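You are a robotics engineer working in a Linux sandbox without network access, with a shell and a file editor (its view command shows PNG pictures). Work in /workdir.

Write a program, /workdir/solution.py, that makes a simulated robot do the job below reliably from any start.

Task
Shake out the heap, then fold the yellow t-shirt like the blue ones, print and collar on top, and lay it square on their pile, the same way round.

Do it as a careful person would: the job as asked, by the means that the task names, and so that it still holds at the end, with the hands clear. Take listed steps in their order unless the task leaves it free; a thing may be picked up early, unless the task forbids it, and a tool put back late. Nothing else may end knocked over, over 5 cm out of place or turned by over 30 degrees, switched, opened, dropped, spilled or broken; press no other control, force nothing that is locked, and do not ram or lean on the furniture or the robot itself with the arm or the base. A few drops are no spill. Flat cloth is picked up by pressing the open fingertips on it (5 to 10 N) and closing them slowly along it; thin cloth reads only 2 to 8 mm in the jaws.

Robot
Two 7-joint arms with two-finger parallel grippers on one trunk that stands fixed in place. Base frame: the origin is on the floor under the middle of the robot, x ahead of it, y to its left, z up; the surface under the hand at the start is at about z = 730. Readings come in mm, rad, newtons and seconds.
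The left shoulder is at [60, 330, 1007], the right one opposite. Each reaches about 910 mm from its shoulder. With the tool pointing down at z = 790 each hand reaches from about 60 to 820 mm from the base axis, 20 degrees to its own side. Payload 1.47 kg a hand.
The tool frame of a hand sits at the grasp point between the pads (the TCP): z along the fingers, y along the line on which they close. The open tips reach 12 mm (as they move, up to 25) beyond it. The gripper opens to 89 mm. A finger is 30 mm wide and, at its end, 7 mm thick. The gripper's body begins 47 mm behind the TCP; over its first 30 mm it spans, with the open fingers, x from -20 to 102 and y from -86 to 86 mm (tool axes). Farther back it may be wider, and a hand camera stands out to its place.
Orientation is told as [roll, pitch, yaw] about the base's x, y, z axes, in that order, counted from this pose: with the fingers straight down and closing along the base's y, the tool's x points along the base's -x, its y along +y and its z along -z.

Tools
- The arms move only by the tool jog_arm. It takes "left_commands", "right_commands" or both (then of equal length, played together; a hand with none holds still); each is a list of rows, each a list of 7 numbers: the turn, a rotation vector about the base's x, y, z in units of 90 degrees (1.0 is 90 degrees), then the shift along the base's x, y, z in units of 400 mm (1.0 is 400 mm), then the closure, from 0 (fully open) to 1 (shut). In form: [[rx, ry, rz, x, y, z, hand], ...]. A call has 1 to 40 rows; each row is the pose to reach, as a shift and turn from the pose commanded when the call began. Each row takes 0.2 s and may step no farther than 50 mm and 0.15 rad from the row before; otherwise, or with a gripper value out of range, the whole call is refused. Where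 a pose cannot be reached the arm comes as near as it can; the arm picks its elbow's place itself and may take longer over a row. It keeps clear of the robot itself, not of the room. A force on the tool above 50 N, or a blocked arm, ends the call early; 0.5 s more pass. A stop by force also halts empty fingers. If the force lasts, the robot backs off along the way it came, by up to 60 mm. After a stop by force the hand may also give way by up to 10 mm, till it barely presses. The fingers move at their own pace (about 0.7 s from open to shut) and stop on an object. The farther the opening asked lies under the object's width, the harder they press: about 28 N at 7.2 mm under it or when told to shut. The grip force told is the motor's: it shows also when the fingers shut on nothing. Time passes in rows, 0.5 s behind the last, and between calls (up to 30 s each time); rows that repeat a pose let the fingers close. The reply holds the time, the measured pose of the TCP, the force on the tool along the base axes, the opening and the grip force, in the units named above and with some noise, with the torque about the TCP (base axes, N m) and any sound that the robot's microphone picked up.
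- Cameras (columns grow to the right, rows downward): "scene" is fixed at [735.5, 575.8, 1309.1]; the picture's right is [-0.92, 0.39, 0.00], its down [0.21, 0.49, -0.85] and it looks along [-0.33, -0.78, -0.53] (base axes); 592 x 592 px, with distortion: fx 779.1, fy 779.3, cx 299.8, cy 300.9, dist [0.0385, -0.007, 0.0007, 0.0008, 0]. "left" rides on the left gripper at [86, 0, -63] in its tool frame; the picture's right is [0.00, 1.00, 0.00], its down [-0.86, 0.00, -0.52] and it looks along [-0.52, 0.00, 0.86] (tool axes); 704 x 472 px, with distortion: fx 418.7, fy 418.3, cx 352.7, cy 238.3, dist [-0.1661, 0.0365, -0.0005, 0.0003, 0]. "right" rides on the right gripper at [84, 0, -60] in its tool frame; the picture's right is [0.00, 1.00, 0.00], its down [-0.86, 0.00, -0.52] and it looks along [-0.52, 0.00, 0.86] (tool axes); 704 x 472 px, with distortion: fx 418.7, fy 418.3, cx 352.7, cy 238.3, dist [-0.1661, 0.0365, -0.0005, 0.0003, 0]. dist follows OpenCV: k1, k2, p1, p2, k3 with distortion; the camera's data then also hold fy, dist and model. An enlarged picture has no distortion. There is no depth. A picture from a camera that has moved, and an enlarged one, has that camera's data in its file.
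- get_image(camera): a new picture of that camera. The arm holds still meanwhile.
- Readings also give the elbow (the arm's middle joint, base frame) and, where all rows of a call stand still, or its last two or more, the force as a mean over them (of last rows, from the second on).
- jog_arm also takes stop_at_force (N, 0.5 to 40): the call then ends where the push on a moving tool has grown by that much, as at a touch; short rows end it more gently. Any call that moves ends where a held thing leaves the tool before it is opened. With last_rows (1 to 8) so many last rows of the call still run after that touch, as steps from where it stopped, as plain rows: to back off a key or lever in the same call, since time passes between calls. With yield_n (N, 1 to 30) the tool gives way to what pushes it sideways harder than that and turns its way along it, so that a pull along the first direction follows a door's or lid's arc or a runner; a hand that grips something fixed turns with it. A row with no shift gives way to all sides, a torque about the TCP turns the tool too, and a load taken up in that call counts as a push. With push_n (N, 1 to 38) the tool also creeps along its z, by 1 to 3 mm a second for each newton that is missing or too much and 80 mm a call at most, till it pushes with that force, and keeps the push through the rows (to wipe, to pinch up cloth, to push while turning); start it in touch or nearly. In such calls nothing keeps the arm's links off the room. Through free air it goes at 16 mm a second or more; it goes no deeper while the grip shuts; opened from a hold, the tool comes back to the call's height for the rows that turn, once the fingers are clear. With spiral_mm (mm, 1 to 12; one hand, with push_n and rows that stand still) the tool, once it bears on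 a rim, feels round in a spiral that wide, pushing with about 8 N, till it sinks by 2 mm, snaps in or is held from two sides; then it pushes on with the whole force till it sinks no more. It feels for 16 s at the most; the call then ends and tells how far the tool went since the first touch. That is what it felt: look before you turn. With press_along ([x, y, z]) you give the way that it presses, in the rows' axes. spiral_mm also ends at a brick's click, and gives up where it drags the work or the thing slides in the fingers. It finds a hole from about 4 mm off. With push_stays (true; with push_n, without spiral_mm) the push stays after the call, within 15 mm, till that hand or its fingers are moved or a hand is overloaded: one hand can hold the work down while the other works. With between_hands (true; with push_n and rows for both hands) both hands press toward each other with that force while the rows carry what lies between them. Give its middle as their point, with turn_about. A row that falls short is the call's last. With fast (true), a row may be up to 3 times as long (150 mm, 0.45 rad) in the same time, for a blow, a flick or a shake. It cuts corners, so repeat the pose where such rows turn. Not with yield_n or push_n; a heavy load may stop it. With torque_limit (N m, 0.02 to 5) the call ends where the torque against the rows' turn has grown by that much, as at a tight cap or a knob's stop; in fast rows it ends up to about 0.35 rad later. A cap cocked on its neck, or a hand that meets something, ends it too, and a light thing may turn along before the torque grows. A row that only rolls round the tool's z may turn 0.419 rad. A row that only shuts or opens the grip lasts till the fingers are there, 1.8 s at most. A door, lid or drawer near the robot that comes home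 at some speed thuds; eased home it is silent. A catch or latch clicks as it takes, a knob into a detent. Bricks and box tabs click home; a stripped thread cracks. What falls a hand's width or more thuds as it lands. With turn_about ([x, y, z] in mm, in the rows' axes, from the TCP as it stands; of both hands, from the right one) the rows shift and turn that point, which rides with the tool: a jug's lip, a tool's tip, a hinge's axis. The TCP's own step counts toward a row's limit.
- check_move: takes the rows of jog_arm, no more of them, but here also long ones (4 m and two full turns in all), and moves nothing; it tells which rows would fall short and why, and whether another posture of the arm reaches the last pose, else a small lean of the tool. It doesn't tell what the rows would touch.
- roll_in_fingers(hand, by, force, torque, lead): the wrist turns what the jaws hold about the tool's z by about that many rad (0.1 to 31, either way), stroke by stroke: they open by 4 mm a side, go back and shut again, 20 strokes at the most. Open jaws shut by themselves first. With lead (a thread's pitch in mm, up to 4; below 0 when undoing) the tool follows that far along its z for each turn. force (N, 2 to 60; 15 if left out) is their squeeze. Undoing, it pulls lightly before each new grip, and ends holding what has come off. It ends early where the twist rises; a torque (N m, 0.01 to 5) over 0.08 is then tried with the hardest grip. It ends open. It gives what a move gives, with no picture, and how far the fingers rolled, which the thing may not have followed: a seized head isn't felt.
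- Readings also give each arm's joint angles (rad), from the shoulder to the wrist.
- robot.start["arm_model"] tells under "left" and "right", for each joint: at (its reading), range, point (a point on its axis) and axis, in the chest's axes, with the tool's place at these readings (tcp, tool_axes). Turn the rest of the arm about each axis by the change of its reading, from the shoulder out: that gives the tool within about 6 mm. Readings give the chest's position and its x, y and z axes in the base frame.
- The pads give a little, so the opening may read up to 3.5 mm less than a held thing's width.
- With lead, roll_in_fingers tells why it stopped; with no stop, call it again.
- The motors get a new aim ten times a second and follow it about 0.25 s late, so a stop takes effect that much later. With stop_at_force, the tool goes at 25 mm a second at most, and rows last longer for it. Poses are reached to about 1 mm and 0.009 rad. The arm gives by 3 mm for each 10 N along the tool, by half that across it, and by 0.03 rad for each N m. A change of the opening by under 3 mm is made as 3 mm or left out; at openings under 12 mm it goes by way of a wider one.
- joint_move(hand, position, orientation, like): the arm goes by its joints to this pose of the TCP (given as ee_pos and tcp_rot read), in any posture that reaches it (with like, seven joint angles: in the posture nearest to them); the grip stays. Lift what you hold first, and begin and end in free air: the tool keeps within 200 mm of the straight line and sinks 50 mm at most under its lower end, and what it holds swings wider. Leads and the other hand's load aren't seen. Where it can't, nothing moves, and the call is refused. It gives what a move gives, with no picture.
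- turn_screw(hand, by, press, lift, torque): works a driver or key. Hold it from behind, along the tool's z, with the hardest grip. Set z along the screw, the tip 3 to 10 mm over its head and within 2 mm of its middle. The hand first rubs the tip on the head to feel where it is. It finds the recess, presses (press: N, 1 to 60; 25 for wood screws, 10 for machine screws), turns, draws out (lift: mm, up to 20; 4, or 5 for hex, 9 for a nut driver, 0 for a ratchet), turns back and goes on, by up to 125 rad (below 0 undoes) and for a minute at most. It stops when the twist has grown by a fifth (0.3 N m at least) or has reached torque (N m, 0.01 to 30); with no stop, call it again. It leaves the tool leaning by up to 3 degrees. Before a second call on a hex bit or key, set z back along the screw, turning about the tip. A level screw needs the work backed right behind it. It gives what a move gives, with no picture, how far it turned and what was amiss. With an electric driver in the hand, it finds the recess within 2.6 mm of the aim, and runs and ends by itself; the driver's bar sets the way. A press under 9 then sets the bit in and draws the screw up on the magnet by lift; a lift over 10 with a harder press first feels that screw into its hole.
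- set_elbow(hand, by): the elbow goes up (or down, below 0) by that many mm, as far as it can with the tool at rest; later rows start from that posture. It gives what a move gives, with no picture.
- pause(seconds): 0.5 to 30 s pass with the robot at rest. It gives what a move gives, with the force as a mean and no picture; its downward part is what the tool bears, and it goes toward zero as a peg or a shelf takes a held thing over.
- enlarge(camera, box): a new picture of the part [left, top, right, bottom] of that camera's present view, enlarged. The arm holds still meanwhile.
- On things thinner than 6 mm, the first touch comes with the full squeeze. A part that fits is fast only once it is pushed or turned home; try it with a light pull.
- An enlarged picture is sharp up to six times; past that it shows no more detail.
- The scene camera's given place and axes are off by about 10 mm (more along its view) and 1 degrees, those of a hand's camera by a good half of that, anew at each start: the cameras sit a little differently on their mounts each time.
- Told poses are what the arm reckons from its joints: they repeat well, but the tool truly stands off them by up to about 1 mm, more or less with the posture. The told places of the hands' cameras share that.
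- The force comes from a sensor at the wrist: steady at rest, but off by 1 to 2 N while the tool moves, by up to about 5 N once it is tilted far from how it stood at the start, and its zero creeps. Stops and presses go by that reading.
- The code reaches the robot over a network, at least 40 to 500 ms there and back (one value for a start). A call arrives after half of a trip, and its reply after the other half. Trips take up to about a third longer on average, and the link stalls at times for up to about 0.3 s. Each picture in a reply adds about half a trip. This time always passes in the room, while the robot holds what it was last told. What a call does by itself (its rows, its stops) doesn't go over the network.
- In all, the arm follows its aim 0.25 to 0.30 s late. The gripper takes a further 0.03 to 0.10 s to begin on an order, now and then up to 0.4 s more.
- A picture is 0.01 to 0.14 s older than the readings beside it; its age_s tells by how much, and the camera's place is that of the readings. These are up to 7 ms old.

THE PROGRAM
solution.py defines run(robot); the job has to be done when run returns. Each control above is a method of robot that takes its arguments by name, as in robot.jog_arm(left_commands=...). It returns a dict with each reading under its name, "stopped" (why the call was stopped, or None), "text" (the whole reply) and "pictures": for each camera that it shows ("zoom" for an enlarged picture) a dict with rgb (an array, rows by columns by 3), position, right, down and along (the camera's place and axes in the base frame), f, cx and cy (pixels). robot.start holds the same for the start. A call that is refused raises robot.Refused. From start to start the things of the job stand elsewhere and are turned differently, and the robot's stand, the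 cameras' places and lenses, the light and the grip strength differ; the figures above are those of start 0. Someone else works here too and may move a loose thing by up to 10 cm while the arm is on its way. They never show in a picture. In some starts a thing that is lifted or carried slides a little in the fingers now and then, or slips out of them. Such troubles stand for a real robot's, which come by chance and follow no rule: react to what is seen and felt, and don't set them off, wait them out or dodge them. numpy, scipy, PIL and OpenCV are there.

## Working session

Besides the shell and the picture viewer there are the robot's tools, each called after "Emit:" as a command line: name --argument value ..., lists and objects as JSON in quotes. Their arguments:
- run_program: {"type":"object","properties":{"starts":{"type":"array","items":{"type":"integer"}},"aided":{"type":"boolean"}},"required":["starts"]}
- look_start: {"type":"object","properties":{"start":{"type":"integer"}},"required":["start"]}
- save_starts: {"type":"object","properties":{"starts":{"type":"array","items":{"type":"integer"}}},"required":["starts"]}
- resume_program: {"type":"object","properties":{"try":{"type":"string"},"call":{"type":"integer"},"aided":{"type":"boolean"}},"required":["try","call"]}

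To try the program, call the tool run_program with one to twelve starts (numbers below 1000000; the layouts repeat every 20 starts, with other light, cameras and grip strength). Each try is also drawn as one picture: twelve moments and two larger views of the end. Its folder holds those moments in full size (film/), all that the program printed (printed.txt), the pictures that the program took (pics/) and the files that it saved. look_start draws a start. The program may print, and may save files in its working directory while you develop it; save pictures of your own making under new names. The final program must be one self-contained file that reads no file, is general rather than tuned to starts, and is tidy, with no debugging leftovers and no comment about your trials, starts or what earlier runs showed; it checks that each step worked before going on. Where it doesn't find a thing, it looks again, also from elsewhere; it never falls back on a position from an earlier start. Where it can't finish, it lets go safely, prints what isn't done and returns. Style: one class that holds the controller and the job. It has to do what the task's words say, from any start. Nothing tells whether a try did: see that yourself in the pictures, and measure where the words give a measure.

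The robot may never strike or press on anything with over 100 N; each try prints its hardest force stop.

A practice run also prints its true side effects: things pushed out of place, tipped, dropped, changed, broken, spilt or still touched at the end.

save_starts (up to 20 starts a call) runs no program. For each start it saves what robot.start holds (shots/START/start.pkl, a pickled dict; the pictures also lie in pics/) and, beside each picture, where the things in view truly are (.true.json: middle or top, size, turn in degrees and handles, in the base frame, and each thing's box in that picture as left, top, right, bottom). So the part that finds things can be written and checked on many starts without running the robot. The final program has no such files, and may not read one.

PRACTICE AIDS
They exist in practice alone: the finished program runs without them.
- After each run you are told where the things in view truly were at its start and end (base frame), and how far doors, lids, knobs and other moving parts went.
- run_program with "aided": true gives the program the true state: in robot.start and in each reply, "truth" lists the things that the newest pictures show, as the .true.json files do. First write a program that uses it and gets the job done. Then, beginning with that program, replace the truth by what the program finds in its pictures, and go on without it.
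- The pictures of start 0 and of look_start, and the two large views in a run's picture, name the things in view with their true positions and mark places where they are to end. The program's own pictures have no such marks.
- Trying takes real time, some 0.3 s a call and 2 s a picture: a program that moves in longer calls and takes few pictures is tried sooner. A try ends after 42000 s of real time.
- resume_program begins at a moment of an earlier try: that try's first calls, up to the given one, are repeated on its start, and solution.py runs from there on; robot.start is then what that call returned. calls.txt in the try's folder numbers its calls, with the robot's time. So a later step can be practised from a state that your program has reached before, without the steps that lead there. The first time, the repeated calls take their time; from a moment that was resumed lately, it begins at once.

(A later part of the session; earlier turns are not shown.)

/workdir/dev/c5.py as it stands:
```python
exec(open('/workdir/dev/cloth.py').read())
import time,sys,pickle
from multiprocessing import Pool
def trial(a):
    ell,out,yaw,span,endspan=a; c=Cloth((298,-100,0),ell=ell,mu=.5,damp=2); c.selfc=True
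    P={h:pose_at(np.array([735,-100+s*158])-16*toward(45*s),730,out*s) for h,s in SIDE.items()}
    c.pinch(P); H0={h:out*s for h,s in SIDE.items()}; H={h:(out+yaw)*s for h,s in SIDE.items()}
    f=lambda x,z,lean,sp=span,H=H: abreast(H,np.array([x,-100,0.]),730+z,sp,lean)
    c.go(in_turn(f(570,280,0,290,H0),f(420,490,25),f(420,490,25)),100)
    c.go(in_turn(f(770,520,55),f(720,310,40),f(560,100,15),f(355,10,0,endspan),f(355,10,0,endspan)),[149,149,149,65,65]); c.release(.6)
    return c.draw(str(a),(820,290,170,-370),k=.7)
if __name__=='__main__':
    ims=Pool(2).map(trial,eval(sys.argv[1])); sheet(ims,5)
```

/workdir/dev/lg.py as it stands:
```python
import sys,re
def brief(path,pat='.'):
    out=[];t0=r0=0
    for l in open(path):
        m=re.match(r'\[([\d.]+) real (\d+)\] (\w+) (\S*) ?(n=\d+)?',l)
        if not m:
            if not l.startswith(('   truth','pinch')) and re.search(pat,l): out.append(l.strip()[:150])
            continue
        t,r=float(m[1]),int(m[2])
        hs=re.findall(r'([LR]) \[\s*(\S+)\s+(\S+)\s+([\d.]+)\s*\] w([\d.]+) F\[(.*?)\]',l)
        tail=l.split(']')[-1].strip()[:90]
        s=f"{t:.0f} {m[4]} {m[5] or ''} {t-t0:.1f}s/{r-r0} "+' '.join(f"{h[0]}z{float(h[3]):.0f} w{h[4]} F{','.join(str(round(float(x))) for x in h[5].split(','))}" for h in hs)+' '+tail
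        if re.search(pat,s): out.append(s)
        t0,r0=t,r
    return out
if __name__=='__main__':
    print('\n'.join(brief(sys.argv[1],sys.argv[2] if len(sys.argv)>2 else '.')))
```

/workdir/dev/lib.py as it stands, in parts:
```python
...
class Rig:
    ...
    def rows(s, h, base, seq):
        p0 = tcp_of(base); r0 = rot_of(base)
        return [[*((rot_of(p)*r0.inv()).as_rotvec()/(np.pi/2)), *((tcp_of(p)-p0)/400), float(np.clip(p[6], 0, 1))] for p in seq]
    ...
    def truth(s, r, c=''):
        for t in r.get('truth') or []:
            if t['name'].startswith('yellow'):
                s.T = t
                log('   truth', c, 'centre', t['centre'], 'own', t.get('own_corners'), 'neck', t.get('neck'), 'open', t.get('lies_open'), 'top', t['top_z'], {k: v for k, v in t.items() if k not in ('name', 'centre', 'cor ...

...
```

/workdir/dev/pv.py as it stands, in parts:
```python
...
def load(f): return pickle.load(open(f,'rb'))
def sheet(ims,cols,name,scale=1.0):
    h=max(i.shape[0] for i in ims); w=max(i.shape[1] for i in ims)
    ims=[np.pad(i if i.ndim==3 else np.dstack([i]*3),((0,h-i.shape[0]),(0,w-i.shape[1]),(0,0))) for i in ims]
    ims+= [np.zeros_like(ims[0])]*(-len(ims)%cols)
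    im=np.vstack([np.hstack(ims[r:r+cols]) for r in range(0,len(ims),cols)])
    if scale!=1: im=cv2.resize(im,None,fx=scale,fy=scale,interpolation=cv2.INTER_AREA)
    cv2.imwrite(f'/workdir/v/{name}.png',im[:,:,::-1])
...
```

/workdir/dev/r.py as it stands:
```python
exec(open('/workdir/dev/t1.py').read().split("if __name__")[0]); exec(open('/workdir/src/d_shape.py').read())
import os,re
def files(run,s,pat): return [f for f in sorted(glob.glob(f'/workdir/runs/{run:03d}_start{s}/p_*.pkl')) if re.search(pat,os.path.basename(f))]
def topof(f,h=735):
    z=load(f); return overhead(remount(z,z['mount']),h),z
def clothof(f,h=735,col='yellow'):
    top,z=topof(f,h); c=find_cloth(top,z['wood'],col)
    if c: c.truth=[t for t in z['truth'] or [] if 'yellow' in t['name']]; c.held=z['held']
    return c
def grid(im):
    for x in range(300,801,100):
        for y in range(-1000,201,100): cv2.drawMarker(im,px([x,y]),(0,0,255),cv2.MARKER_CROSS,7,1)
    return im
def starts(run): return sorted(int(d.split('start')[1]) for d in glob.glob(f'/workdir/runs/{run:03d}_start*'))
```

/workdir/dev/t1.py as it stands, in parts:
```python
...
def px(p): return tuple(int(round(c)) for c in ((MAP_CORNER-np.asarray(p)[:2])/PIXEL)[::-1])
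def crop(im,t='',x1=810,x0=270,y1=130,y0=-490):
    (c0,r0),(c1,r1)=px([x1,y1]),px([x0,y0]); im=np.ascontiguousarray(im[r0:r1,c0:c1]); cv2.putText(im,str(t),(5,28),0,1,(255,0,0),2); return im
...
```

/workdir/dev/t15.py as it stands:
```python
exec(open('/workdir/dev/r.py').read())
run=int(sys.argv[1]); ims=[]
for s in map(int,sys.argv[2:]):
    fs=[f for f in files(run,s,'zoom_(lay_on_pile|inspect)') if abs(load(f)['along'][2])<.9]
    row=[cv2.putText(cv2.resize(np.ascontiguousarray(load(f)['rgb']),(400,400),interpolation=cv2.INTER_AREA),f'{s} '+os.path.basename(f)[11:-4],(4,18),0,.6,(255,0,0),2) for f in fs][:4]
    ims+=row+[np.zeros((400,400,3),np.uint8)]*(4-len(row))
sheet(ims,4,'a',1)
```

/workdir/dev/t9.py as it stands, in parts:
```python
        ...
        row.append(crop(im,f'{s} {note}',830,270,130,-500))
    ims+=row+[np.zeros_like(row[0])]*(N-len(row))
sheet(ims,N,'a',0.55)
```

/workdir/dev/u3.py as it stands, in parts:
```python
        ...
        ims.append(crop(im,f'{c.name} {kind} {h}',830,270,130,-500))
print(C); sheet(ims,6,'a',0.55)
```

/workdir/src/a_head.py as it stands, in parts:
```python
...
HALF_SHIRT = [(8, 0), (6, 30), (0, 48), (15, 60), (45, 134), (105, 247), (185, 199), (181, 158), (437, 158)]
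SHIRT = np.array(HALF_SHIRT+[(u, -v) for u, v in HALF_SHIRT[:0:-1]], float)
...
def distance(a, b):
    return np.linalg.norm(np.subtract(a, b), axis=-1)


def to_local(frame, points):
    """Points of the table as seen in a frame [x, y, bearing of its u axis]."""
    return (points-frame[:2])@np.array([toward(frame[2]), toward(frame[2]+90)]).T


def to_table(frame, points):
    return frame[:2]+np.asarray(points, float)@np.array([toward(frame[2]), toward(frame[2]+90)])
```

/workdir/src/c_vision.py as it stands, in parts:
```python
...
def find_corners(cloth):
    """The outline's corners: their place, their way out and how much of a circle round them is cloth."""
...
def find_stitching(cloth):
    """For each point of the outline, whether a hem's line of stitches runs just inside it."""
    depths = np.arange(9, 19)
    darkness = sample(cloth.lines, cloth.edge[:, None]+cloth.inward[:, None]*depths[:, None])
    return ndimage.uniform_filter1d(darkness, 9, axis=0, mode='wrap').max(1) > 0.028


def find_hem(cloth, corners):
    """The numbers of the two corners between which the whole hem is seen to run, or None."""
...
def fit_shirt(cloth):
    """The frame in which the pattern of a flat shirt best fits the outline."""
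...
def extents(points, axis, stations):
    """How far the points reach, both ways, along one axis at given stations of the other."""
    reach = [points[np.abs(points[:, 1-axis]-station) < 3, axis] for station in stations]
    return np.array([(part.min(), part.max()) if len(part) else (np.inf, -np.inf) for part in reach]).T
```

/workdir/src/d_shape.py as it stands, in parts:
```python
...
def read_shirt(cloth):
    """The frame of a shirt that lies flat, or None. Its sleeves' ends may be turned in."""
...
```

```bash
cd /workdir/dev; for s in 43 5 29; do echo == $s; python3 lg.py ../runs/014_start$s/log.txt 'pinch|fold_side|lay_on|let_go|fling|lay_by' | tail -22 | grep -v '^pic' | cut -c1-140; done
```

```text
== 43
163 fold_side n=8 3.8s/110 Lz766 w2.3 F0,0,0 Rz767 w3.2 F0,0,0 
166 fold_side n=4 2.9s/50 Lz853 w28.3 F0,0,0 Rz852 w28.3 F0,0,0 
173 pinch n=8 4.1s/12 Lz801 w32.0 F0,0,0 Rz802 w32.0 F0,0,0 
186 pinch n=7 12.6s/1026 Lz765 w3.2 F0,0,0 Rz764 w3.7 F0,0,0 
188 fold_side n=5 2.7s/171 Lz907 w3.2 F0,0,0 Rz906 w3.7 F0,0,0 
192 fold_side n=8 3.7s/211 Lz767 w3.2 F0,0,0 Rz767 w3.7 F0,0,0 
194 fold_side n=4 2.1s/67 Lz852 w28.3 F0,0,-1 Rz852 w28.3 F0,0,-1 
233 pinch n=8 4.4s/13 Lz801 w49.9 F0,0,0 Rz802 w49.9 F0,0,0 
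241 pinch n=7 7.9s/270 Lz764 w8.1 F0,0,0 Rz763 w6.0 F0,0,0 
244 lay_on_pile n=8 3.3s/102 Lz1048 w7.6 F0,0,0 Rz1047 w5.5 F0,1,0 
248 lay_on_pile n=9 3.3s/86 Lz1042 w7.6 F0,0,0 Rz1044 w5.5 F0,1,0 
252 lay_on_pile n=13 3.9s/115 Lz819 w8.1 F2,0,3 Rz818 w5.5 F3,2,6 
254 let_go n=3 1.9s/73 Lz893 w29.9 F0,0,0 Rz894 w29.7 F0,0,0 
== 5
180 fold_side n=6 3.8s/167 Lz766 w2.1 F0,0,0 Rz767 w3.2 F0,0,0 
183 fold_side n=4 3.3s/188 Lz852 w27.9 F0,1,0 Rz852 w28.3 F0,0,0 
191 pinch n=8 5.0s/20 Lz801 w31.9 F0,0,0 Rz800 w31.9 F0,0,0 
195 pinch n=7 4.3s/356 Lz765 w2.1 F0,1,-1 Rz767 w2.9 F0,0,0 
198 fold_side n=4 2.6s/227 Lz861 w2.1 F1,0,0 Rz860 w2.9 F-1,0,0 
202 fold_side n=6 3.8s/243 Lz766 w2.1 F0,1,0 Rz767 w2.9 F-1,0,0 
204 fold_side n=4 2.7s/118 Lz853 w27.9 F0,0,-1 Rz853 w27.6 F0,0,0 
254 pinch n=8 4.2s/14 Lz800 w49.6 F0,0,-1 Rz801 w50.0 F0,0,0 
261 pinch n=7 7.8s/239 Lz766 w7.6 F0,0,0 Rz765 w6.1 F1,0,0 
264 lay_on_pile n=8 2.8s/89 Lz1044 w7.2 F0,1,-1 Rz1044 w6.1 F0,0,0 
268 lay_on_pile n=8 3.3s/100 Lz1041 w7.2 F0,0,0 Rz1041 w6.1 F0,0,0 
272 lay_on_pile n=13 4.3s/127 Lz816 w7.6 F2,1,5 Rz815 w6.5 F2,1,3 
275 let_go n=3 3.1s/86 Lz889 w29.6 F0,0,0 Rz892 w30.4 F1,1,0 
== 29
115 fold_side n=6 2.8s/106 Lz767 w2.4 F0,0,0 Rz767 w3.2 F0,0,0 
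116 fold_side n=4 1.7s/112 Lz853 w28.4 F0,0,-1 Rz852 w28.4 F0,0,0 
122 pinch n=7 3.3s/15 Lz801 w32.4 F0,0,0 Rz802 w31.6 F0,0,0 
126 pinch n=7 3.6s/220 Lz765 w2.8 F1,0,0 Rz766 w2.8 F0,0,0 
128 fold_side n=4 2.1s/191 Lz861 w2.8 F1,0,-1 Rz861 w2.8 F-1,0,0 
130 fold_side n=6 2.8s/216 Lz767 w2.8 F1,0,0 Rz767 w2.8 F-1,0,0 
132 fold_side n=4 1.7s/49 Lz852 w28.0 F0,0,0 Rz853 w28.0 F0,0,1 
169 pinch n=8 3.4s/12 Lz801 w31.6 F0,0,-1 Rz801 w31.6 F0,0,0 
178 pinch n=7 9.0s/518 Lz766 w4.4 F0,0,0 Rz765 w2.0 F0,0,0 
181 lay_on_pile n=8 2.2s/225 Lz1047 w4.4 F0,0,-1 Rz1048 w2.0 F1,0,0 
183 lay_on_pile n=8 2.4s/207 Lz1045 w4.0 F0,0,0 Rz1045 w2.0 F0,0,0 
186 lay_on_pile n=13 3.5s/310 Lz819 w4.4 F2,-1,2 Rz818 w2.0 F0,0,0 
188 let_go n=3 1.4s/74 Lz895 w29.6 F0,0,-2 Rz897 w30.0 F0,0,0 
```

```bash
cd /workdir/dev; for s in 3 23 43 7 5 9 29 49 1 8; do echo -n "$s: "; python3 lg.py ../runs/014_start$s/log.txt 'lay_on_pile n' | head -1 | cut -c1-140; done; sed -i 's/N=7/N=int(os.environ.get("N",7))/' t9.py; N=5 python3 t9.py 14 3 23 43 7 5 1
```

```text
3: 210 lay_on_pile n=9 2.6s/131 Lz1048 w3.2 F0,0,0 Rz1050 w4.8 F0,0,0 
23: 224 lay_on_pile n=8 3.1s/143 Lz1045 w2.5 F0,0,-2 Rz1045 w3.7 F0,0,0 
43: 244 lay_on_pile n=8 3.3s/102 Lz1048 w7.6 F0,0,0 Rz1047 w5.5 F0,1,0 
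7: 241 lay_on_pile n=8 2.6s/94 Lz1046 w6.0 F0,0,-2 Rz1045 w3.6 F0,-1,0 
5: 264 lay_on_pile n=8 2.8s/89 Lz1044 w7.2 F0,1,-1 Rz1044 w6.1 F0,0,0 
9: 351 lay_on_pile n=8 2.7s/66 Lz1050 w4.8 F-1,0,0 Rz1050 w5.2 F0,0,-1 
29: 181 lay_on_pile n=8 2.2s/225 Lz1047 w4.4 F0,0,-1 Rz1048 w2.0 F1,0,0 
49: 196 lay_on_pile n=9 2.7s/340 Lz1052 w5.6 F0,0,0 Rz1051 w5.2 F0,0,-1 
1: 211 lay_on_pile n=9 3.2s/107 Lz1048 w5.2 F0,0,0 Rz1048 w4.4 F0,0,-1 
8: 187 lay_on_pile n=9 2.5s/275 Lz1049 w5.5 F0,0,0 Rz1049 w5.5 F0,0,0 
```

View /workdir/v/a.png

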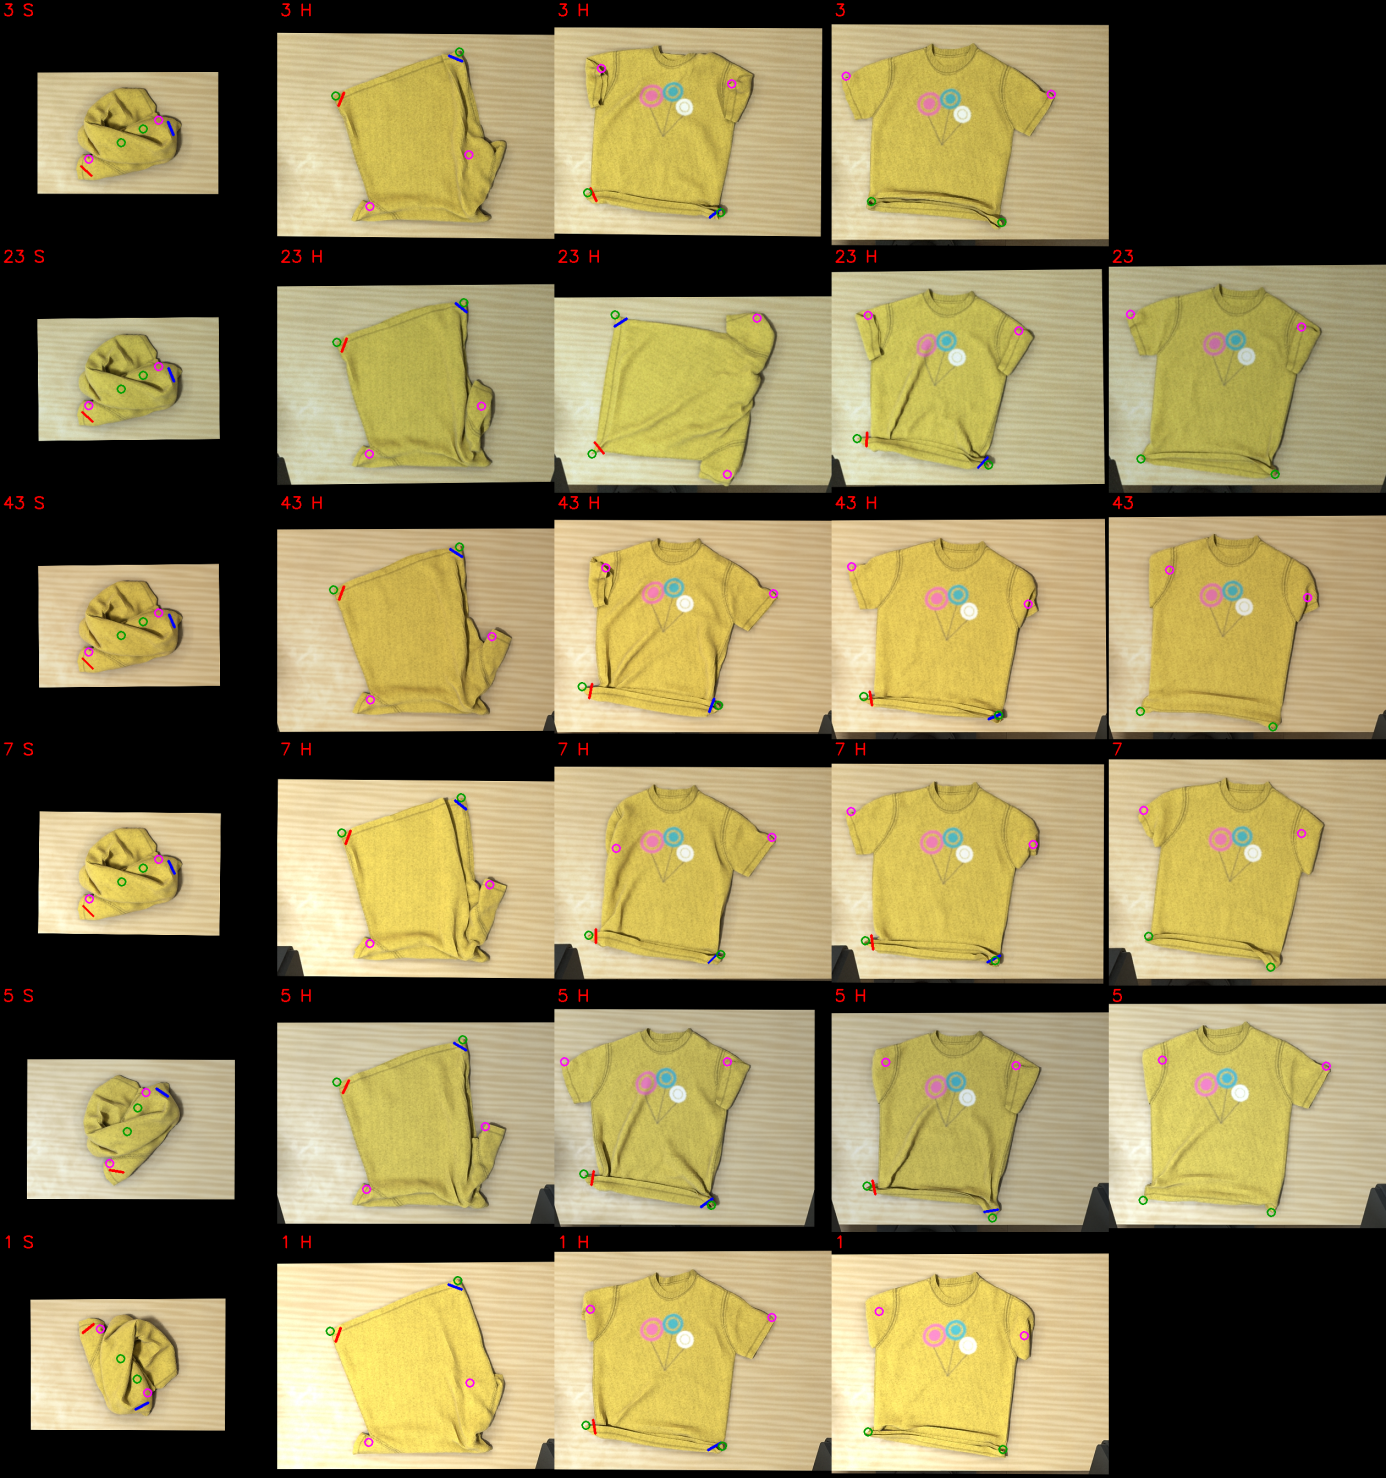

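```bash
cd /workdir/dev; N=9 python3 - <<'E'
import sys; sys.argv=['',14,9,37,29,49,8,27]
src=open('/workdir/dev/t9.py').read().replace("ims+=row+[np.zeros_like(row[0])]*(N-len(row))","ims+=row").replace("sheet(ims,N,'a',0.55)","sheet(ims,6,'a',0.55)")
exec(src)
E
grep -h SPREAD ../runs/014_start{23,29,49,8,3}/log.txt
```

```text
SPREAD False [443.0, -68.0, 730.0, -43.0, 0.0, -0.0] [539.0, -259.0, 730.0, -67.0, 0.0, -0.0]
SPREAD True [606.0, -22.0, 730.0, -109.0, -0.0, -0.0] [691.0, -287.0, 730.0, -39.0, 0.0, -0.0]
SPREAD True [373.0, 29.0, 730.0, -52.0, 0.0, -0.0] [658.0, -20.0, 730.0, 33.0, 0.0, 0.0]
SPREAD True [392.0, 51.0, 730.0, -92.0, -0.0, -0.0] [339.0, -213.0, 730.0, 48.0, 0.0, 0.0]
SPREAD False [615.0, -120.0, 733.0, 27.0, 11.0, 5.0] [461.0, -277.0, 730.0, 64.0, 0.0, 0.0]
SPREAD True [674.0, -122.0, 736.0, 8.0, 24.0, 3.0] [560.0, -377.0, 730.0, -66.0, 0.0, -0.0]
SPREAD True [668.0, -33.0, 733.0, -99.0, -2.0, -12.0] [387.0, 11.0, 730.0, -53.0, 0.0, -0.0]
SPREAD False [613.0, -120.0, 733.0, 27.0, 11.0, 5.0] [460.0, -277.0, 730.0, 64.0, 0.0, 0.0]
SPREAD True [656.0, -133.0, 738.0, 19.0, 28.0, 10.0] [559.0, -379.0, 730.0, -68.0, 0.0, -0.0]
SPREAD True [623.0, -28.0, 735.0, -134.0, -13.0, -13.0] [385.0, 21.0, 730.0, -62.0, 0.0, -0.0]
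SPREAD False [594.0, -108.0, 730.0, 17.0, 0.0, 0.0] [416.0, -185.0, 730.0, 55.0, 0.0, 0.0]
SPREAD True [688.0, -142.0, 739.0, 8.0, 36.0, 5.0] [597.0, -373.0, 730.0, -60.0, 0.0, -0.0]
SPREAD True [647.0, -25.0, 735.0, -110.0, -6.0, -17.0] [393.0, 20.0, 730.0, -57.0, 0.0, -0.0]
SPREAD False [442.0, -66.0, 730.0, -43.0, 0.0, -0.0] [539.0, -257.0, 730.0, -67.0, 0.0, -0.0]
SPREAD True [605.0, -15.0, 730.0, -111.0, -0.0, -0.0] [698.0, -275.0, 730.0, -23.0, 0.0, -0.0]
SPREAD True [388.0, 42.0, 730.0, -65.0, 0.0, -0.0] [346.0, -235.0, 730.0, 38.0, 0.0, 0.0]
```

View /workdir/v/a.png

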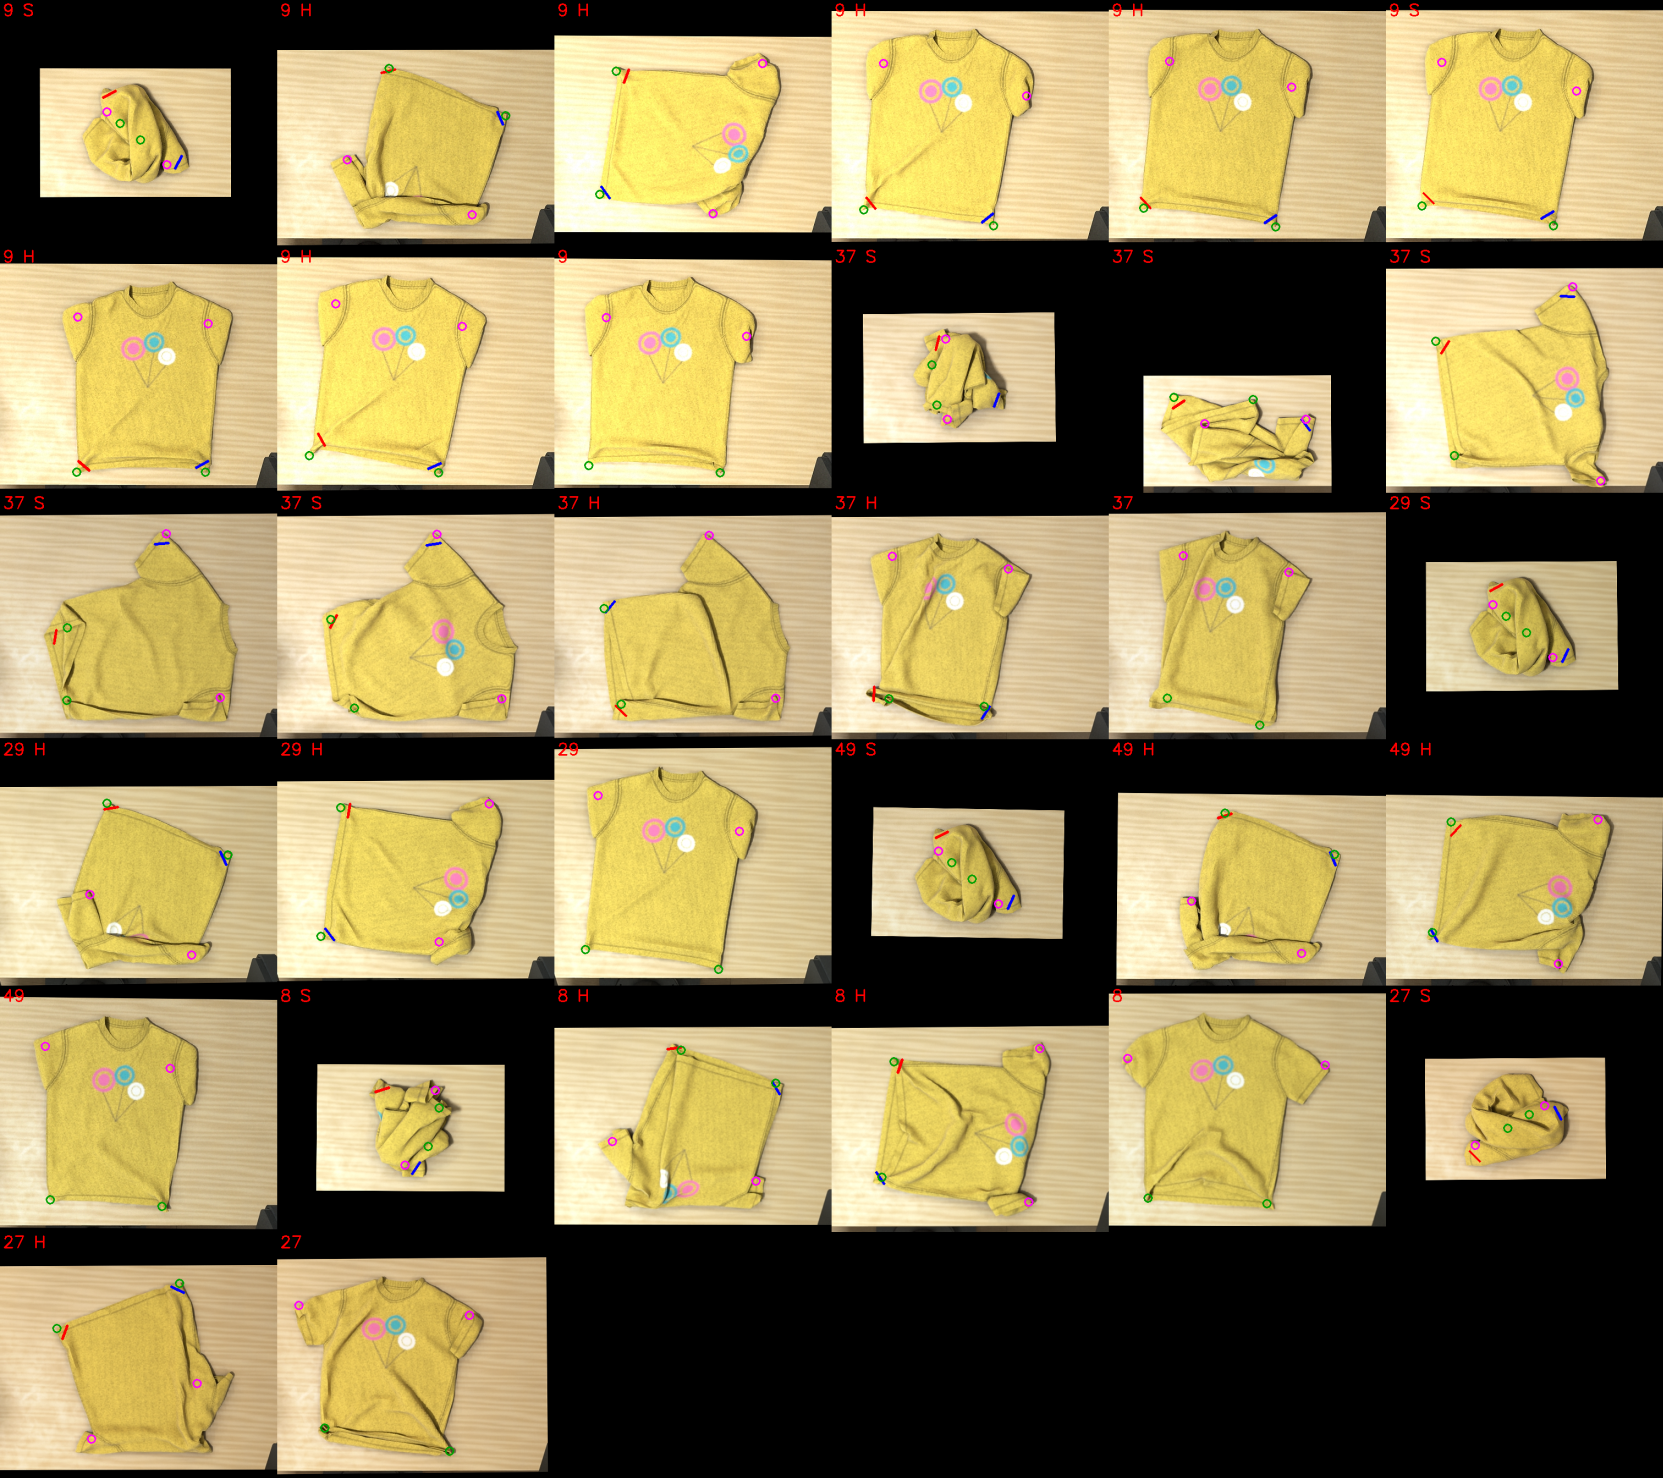

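```bash
cd /workdir/dev; time python3 -u c5.py "[(6.5,45,y,s,e) for y,s,e in ((90,302,296),(90,280,270),(90,255,255),(0,302,296),(0,255,255),(-90,302,296),(-90,275,275),(-90,255,255),(-45,275,275),(-45,255,255))]"
```

```text
real	2m3.560s
user	3m29.698s
sys	0m0.226s
```

View /workdir/v/a.png

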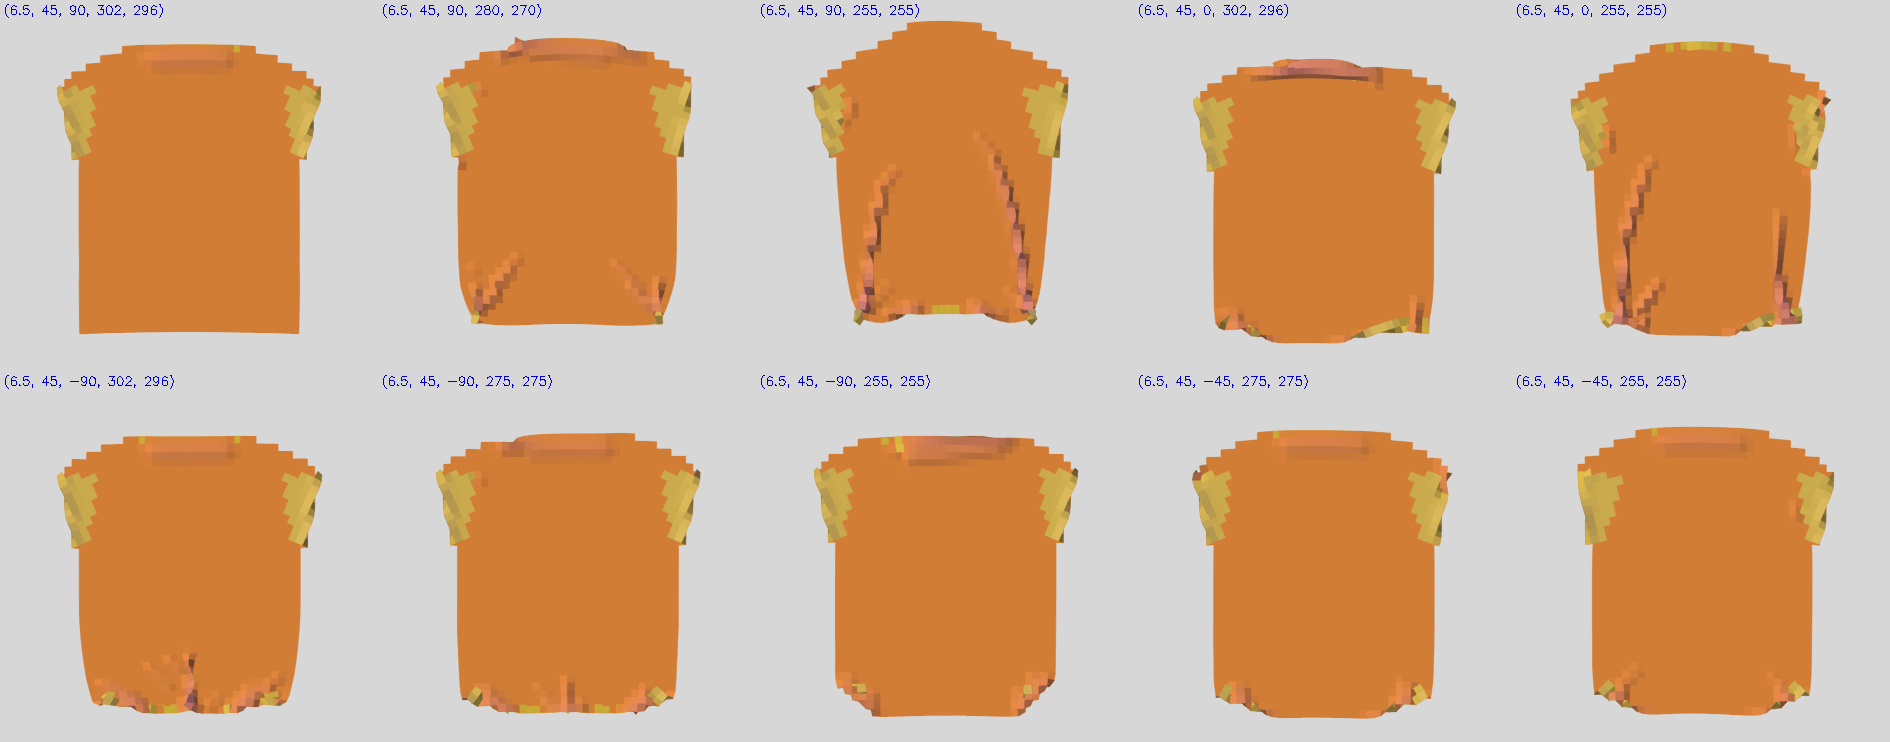

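```bash
cd /workdir/dev; cat h1.py; cat h9.py | head -30; ls ../runs/*/p_*zoom_lay_flat.pkl | sed 's/.*runs.\([0-9]*\)_.*/\1/' | uniq -c; python3 - <<'E'
exec(open('/workdir/dev/r.py').read())
for s in starts(14):
    for f in files(14,s,'zoom_lay_flat')[1:]:
        c=clothof(f)
        if len(c.printed)<60 or c.area<95000: continue
        frame=fit_shirt(c); local=to_local(frame,c.edge)
        across = np.array([-125, -90, -48, 0, 48, 90, 125]); tops, _ = extents(local, 0, across)
        shoulders = np.abs(tops-np.interp(np.abs(across), *np.array(HALF_SHIRT[:6]).T[::-1]))
        _, hem = extents(local, 0, np.arange(-120, 121, 30)); low, high = extents(local, 1, np.arange(220, 371, 30)); sleeves = np.abs(extents(local, 1, [130]))
        print(s,os.path.basename(f)[2:5],int(c.area),frame,'sh %.0f hem %.0f..%.0f sl %.0f w %.0f out %.0f'%(shoulders.max(),hem.min(),hem.max(),sleeves.min(),(high-low).min(),np.abs(np.r_[low,high]).max()),to_table(frame,[437,0]),read_shirt(c) is not None)
E
```

```text
exec(open('/workdir/dev/r.py').read())
import pickle
C=[]
for run in (7,13):
  for s in starts(run):
    for k,f in enumerate(files(run,s,'zoom_lay_flat')):
        if (run,s)==(13,9) and k: continue
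        c=clothof(f)
        if c and c.truth: c.name=f'{run}/{s}#{k}'; C.append(c)
pickle.dump(C,open('/tmp/C.pkl','wb')); print(len(C))
exec(open('/workdir/dev/r.py').read()); exec(open('/workdir/src/b_arm.py').read())
ims=[]
for s in (3,5,8):
    f=[f for f in files(13,s,'zoom_find_pile')][-1]; c=clothof(f,779,'blue'); b=read_box(c,0); al=to_local(b.frame,c.edge)[:,0]; b.frame=moved_along(b.frame,(al.min()+al.max())/2)
    print(s,'blue',b.size,np.ptp(al),b.fill,b.sticking_out,len(c.pink),to_local(b.frame,c.pink.mean(0)),b.frame,[t for t in load(f)['truth'] if 'blue' in t['name'] or 'pile' in t['name']][:1])
    ims.append(crop(c.top,'',600,300,b.frame[1]+150,b.frame[1]-150))
    f=[f for f in files(13,s,'zoom_judge') if load(f)['position'][1]<300][0]; c=clothof(f,792); y=read_box(c,b.frame[2])
    print(s,'yellow',y.size,np.ptp(to_local(y.frame,c.edge),axis=0),y.fill,y.sticking_out,len(c.pink),to_local(y.frame,c.pink.mean(0)),y.frame,c.truth[0]['corners'])
    ims.append(crop(c.top,'',600,300,b.frame[1]+150,b.frame[1]-150))
sheet(ims,6,'a',1.2)
     79 007
     58 013
     60 014
1 020 127803 [ 750.1 -136.1  175.3] sh 25 hem 399..411 sl 193 w 295 out 160 [ 314.5 -100.3] False
1 023 123054 [ 737.7 -143.9  175.8] sh 14 hem 379..409 sl 182 w 303 out 161 [ 301.8 -112. ] True
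3 020 116917 [ 747.3 -133.6  175.7] sh 36 hem 387..404 sl 181 w 297 out 162 [ 311.5 -101. ] False
3 023 131100 [ 732.1 -140.   175.1] sh 9 hem 391..397 sl 231 w 299 out 160 [ 296.7 -102.8] True
5 020 117200 [ 735.5 -128.8  176.1] sh 7 hem 378..404 sl 170 w 258 out 158 [299.5 -99.1] False
5 023 116132 [ 733.5 -143.6  178.2] sh 15 hem 383..420 sl 175 w 276 out 182 [ 296.7 -130.1] False
5 026 128771 [ 747.1 -129.2  179.1] sh 11 hem 404..427 sl 175 w 294 out 158 [ 310.1 -122.5] True
7 020 111535 [ 724.2 -134.8  176.7] sh 20 hem 372..397 sl 140 w 270 out 146 [ 288.  -109.3] False
7 023 128567 [ 737.2 -144.6  174.7] sh 14 hem 401..408 sl 204 w 277 out 160 [ 302. -104.] False
7 026 128423 [ 740.5 -189.8  168.3] sh 12 hem 397..412 sl 182 w 298 out 163 [ 312.6 -101.3] True
8 017 102604 [ 678.8 -175.7  182. ] sh 123 hem 347..358 sl 109 w -inf out inf [ 242.  -190.5] False
8 020 110545 [401.1   7.8 290.4] sh 123 hem 290..438 sl 106 w 167 out 186 [ 553.4 -401.7] False
8 022 139818 [ 770.5 -134.   175. ] sh 11 hem 434..439 sl 222 w 299 out 162 [335.2 -95.9] True
9 020 106690 [424.6   3.3 288.8] sh 130 hem 275..436 sl 104 w 168 out 183 [ 565.7 -410.3] False
9 022 130146 [ 774.3 -150.   171.1] sh 24 hem 434..438 sl 179 w 290 out 159 [342.5 -82.7] False
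9 025 133587 [ 775.  -155.8  172. ] sh 24 hem 433..437 sl 179 w 310 out 161 [342.2 -95.3] False
9 028 134878 [ 776.9 -165.6  171.2] sh 28 hem 433..436 sl 184 w 315 out 162 [345.1 -98.7] False
9 030 129903 [ 757.4 -201.3  180.2] sh 26 hem 427..433 sl 180 w 302 out 160 [ 320.4 -202.4] False
9 033 131212 [ 773.  -178.4  168.6] sh 22 hem 433..436 sl 178 w 306 out 161 [344.7 -91.8] False
9 036 133021 [ 767.9 -130.5  176.2] sh 21 hem 429..436 sl 179 w 307 out 159 [ 331.9 -101.8] True
23 022 115559 [ 732.5 -144.3  173.1] sh 8 hem 380..398 sl 176 w 272 out 166 [298.6 -92. ] False
23 025 134557 [ 749.5 -160.6  173.4] sh 18 hem 431..436 sl 186 w 286 out 158 [ 315.4 -110.5] True
27 020 121065 [ 730.  -161.6  172.2] sh 10 hem 393..396 sl 172 w 281 out 158 [ 297.1 -102. ] True
29 020 112432 [418.5   8.7 287.2] sh 104 hem 293..437 sl 117 w 171 out 187 [ 547.7 -408.8] False
29 022 134743 [ 766.8 -154.8  171.5] sh 9 hem 433..438 sl 182 w 309 out 159 [334.6 -90.1] True
37 019 122368 [ 525.1 -433.8   98.4] sh 86 hem 434..438 sl 224 w 301 out 160 [461.5  -1.4] False
37 023 128237 [ 537.9 -402.2  109. ] sh 12 hem 342..440 sl 192 w 262 out 159 [395.2  10.9] False
37 028 113781 [730.8 -68.4 188.9] sh 192 hem 364..441 sl 108 w 228 out 171 [ 299.1 -135.9] False
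37 031 112618 [ 746.4 -187.7  172.4] sh 32 hem 416..436 sl 141 w 261 out 160 [ 313.2 -129.5] False
43 020 120282 [ 728.6 -145.6  174.1] sh 13 hem 385..399 sl 185 w 261 out 170 [ 294.  -100.4] False
43 023 127670 [ 727.8 -158.9  172.7] sh 10 hem 399..404 sl 195 w 293 out 159 [ 294.3 -103.6] True
43 026 130504 [ 740.4 -166.4  171.2] sh 17 hem 415..429 sl 187 w 304 out 164 [308.5 -99.9] True
49 020 107326 [417.9  18.7 283.7] sh 169 hem 316..436 sl 98 w 169 out 191 [ 521.  -405.9] False
49 022 126253 [ 764.8 -150.4  176.1] sh 13 hem 425..438 sl 174 w 280 out 158 [ 328.8 -120.4] True
```

```bash
cd /workdir/dev; sed -i 's/for run in (7,13):/for run in (7,13,14):/; s/c.name=f/c.top=cv2.imencode(".jpg",c.top)[1]; c.lines=c.lines.astype(np.float16); c.name=f/' h1.py; python3 h1.py; cat > h10.py <<'E'
exec(open('/workdir/dev/r.py').read())
C=pickle.load(open('/tmp/C.pkl','rb')); ims=[]
n=dict(avail=0,hit=0,false=0)
for c in C:
    c.lines=c.lines.astype(np.float32); c.top=cv2.imdecode(c.top,1)
    cs=find_corners(c)
    if len(cs)<2: continue
    tips=np.array([k.tip for k in cs]); own=np.array(c.truth[0]['own_corners'])[:2,:2]
    g=distance(tips[:,None],own); idx=g.argmin(0); avail=g.min(0).max()<45 and idx[0]!=idx[1]
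    hem=find_hem(c,cs); ok=hem is not None and distance(tips[list(hem)][:,None],own).min(0).max()<60
    n['avail']+=avail; n['hit']+=avail and ok; n['false']+=hem is not None and not ok
    if (avail and not ok and not (len(c.held)==2 and distance(np.array(c.held)[:,None],own).min(0).max()<60)) or (hem is not None and not ok):
        im=c.top.copy(); st=find_stitching(c)
        for p,s in zip(c.edge,st): 
            if s: cv2.circle(im,px(p),2,(255,0,0),-1)
        for k in cs: cv2.circle(im,px(k.tip),7,(0,0,255),2)
        for p in own: cv2.circle(im,px(p),7,(0,160,0),2)
        fr=fit_shirt(c); cv2.polylines(im,[np.array([px(p) for p in to_table(fr,SHIRT)])],True,(255,255,255),1)
        ims.append(crop(im,f'{c.name} {c.area/1000:.0f} {"F" if hem else ""}',830,270,130,-500))
print(n,len(ims)); sheet(ims,7,'a',0.5)
E
python3 h10.py
```

```text
184
{'avail': np.int64(119), 'hit': np.int64(92), 'false': 0} 17
```

View /workdir/v/a.png

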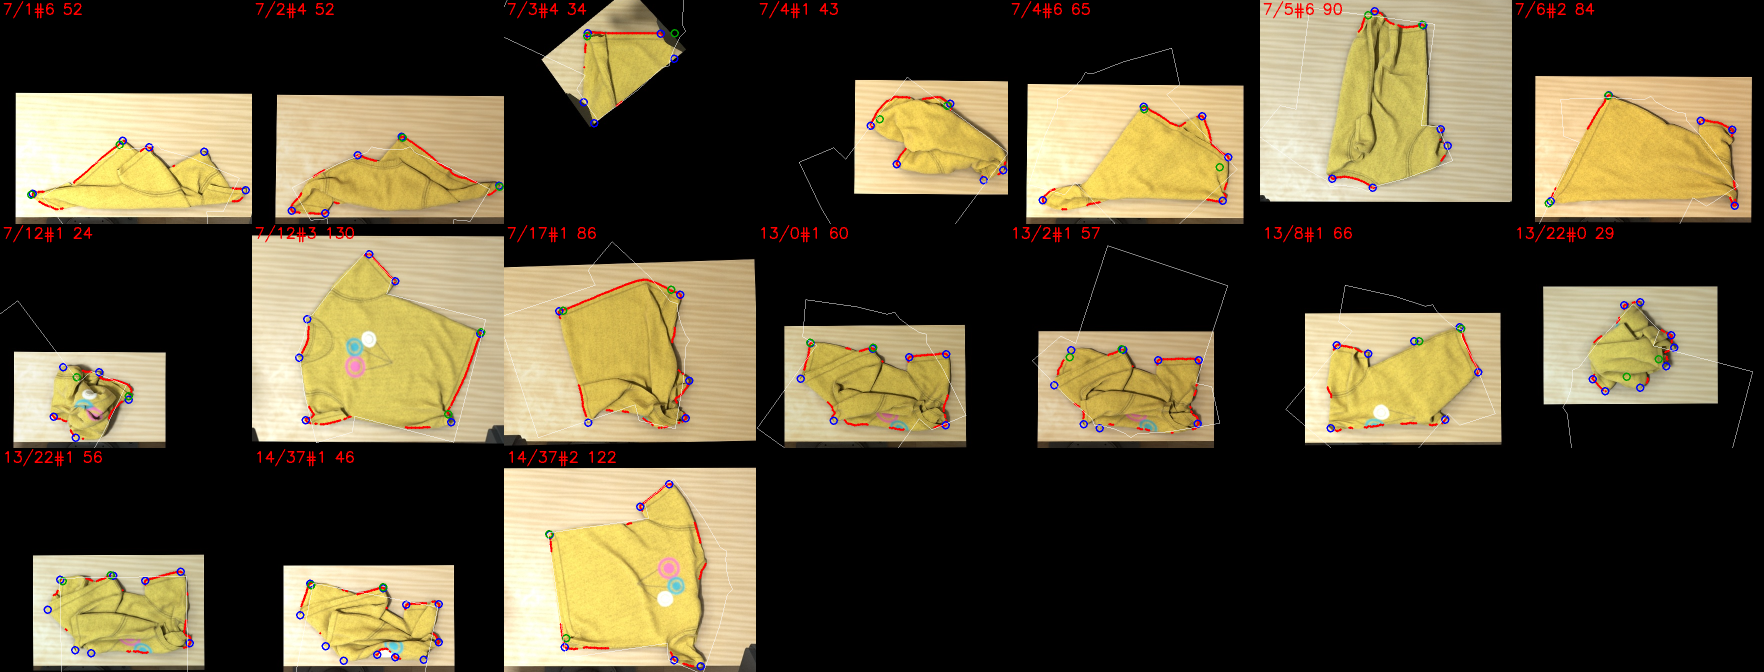

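```bash
cd /workdir/dev; cat > h11.py <<'E'
exec(open('/workdir/dev/r.py').read())
C=pickle.load(open('/tmp/C.pkl','rb')); rows=[]
for c in C:
    if c.area<85000: continue
    c.lines=c.lines.astype(np.float32); cs=find_corners(c); tips=np.array([k.tip for k in cs]); own=np.array(c.truth[0]['own_corners'])[:2,:2]
    fr=fit_shirt(c); loc=to_local(fr,c.edge)
    d=np.array([abs(cv2.pointPolygonTest(SHIRT.astype(np.float32),tuple(map(float,p)),True)) for p in loc[::3]])
    ends=to_table(fr,[[437,158],[437,-158]]); g=distance(tips[:,None],ends)
    err=distance(tips[g.argmin(0)][:,None],own).min(0).max()
    rows.append((round((d<10).mean(),2),c.name,int(c.area/1000),int(g.min(0).max()),int(err),find_hem(c,cs) is not None))
for r in sorted(rows):
    if r[4]>45 or not r[5]: print(*r)
E
python3 h11.py
```

```text
0.31 7/2#1 93 158 448 True
0.31 7/5#3 85 335 459 False
0.33 7/17#1 85 153 284 False
0.34 7/17#3 94 183 501 True
0.35 13/22#2 99 82 319 True
0.37 13/2#2 101 81 101 False
0.37 14/49#1 91 149 358 True
0.37 7/3#1 96 32 142 False
0.38 13/5#2 102 99 307 True
0.38 14/5#1 99 200 439 True
0.38 14/8#1 102 100 373 True
0.4 13/0#2 100 124 413 True
0.4 13/2#3 105 260 338 True
0.4 14/49#2 107 183 347 True
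0.4 14/7#1 97 90 284 True
0.4 14/9#1 96 182 409 True
0.41 13/29#1 103 178 425 True
0.41 14/43#1 103 195 380 True
0.41 7/0#3 87 219 59 False
0.42 13/0#4 111 37 422 True
0.42 13/1#2 85 242 280 True
0.42 7/5#6 89 162 18 False
0.43 14/23#1 98 195 370 True
0.43 14/8#2 110 147 347 True
0.44 14/9#2 106 248 325 True
0.44 7/4#4 90 327 258 False
0.46 14/37#6 113 104 51 False
0.48 13/0#3 108 78 26 False
0.51 7/6#3 88 341 291 False
0.53 14/29#2 112 163 333 True
0.56 7/1#4 90 339 296 False
0.57 7/0#4 102 66 310 True
0.6 14/1#2 127 58 17 False
0.6 7/4#3 122 12 37 False
0.62 14/5#4 128 40 5 False
0.62 7/12#3 129 50 21 False
0.63 14/37#2 122 27 22 False
0.63 14/37#3 127 251 154 False
0.64 14/43#4 130 16 3 False
0.64 7/2#6 127 53 37 False
0.64 7/4#7 89 320 261 False
0.66 14/37#4 128 122 51 False
0.67 14/7#4 128 32 9 False
0.68 7/0#5 125 84 15 False
0.68 7/9#2 129 45 24 False
```

```bash
cd /workdir/dev; python3 t15.py 14 43 7 5 9 1; python3 - <<'E'
import cv2
im=cv2.imread('/workdir/v/a.png'); cv2.imwrite('/workdir/v/a.png',cv2.resize(im,None,fx=.85,fy=.85,interpolation=cv2.INTER_AREA))
E
grep -h PILE ../runs/014_start{3,43,7,5,9,49,1,8}/log.txt | cut -c1-200
```

```text
PILE [ 485.  -708.9  -17. ] {'frame': [447.51, -351.66, 10.19], 'size': [214.66, 175.3], 'fill': 0.99, 'sticking_out': 7.72, 'emblem': [-33.33, 34.63]} 782.6019948708596
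PILE [ 485.1 -712.4  -17.1] {'frame': [447.09, -387.87, 10.11], 'size': [216.17, 176.48], 'fill': 0.99, 'sticking_out': 8.07, 'emblem': [-33.36, 34.94]} 778.6440039153813
PILE [ 507.4 -734.    -8. ] {'frame': [448.12, -395.93, 5.55], 'size': [215.5, 176.52], 'fill': 0.99, 'sticking_out': 7.8, 'emblem': [-33.32, 34.77]} 777.8850182164911
PILE [ 476.  -803.4  -24.3] {'frame': [445.94, -373.51, 13.19], 'size': [215.55, 176.3], 'fill': 0.99, 'sticking_out': 7.76, 'emblem': [-33.2, 35.03]} 776.0447130510343
PILE [ 496.5 -854.1    3.5] {'frame': [447.81, -340.56, 2.93], 'size': [217.94, 174.35], 'fill': 0.99, 'sticking_out': 9.36, 'emblem': [-33.96, 35.91]} 780.1921519410963
PILE [ 495.2 -854.     3.5] {'frame': [446.09, -354.29, 3.76], 'size': [218.05, 174.35], 'fill': 0.98, 'sticking_out': 8.94, 'emblem': [-34.39, 35.71]} 780.7018200740408
PILE [ 519.9 -746.1   23.7] {'frame': [448.53, -360.2, 1.72], 'size': [215.24, 175.74], 'fill': 0.99, 'sticking_out': 8.03, 'emblem': [-33.42, 34.88]} 781.0911261582854
PILE [ 508.9 -776.2   30.8] {'frame': [444.25, -333.56, 1.7], 'size': [214.07, 175.52], 'fill': 0.99, 'sticking_out': 7.84, 'emblem': [-32.86, 34.9]} 782.4488409842295
```

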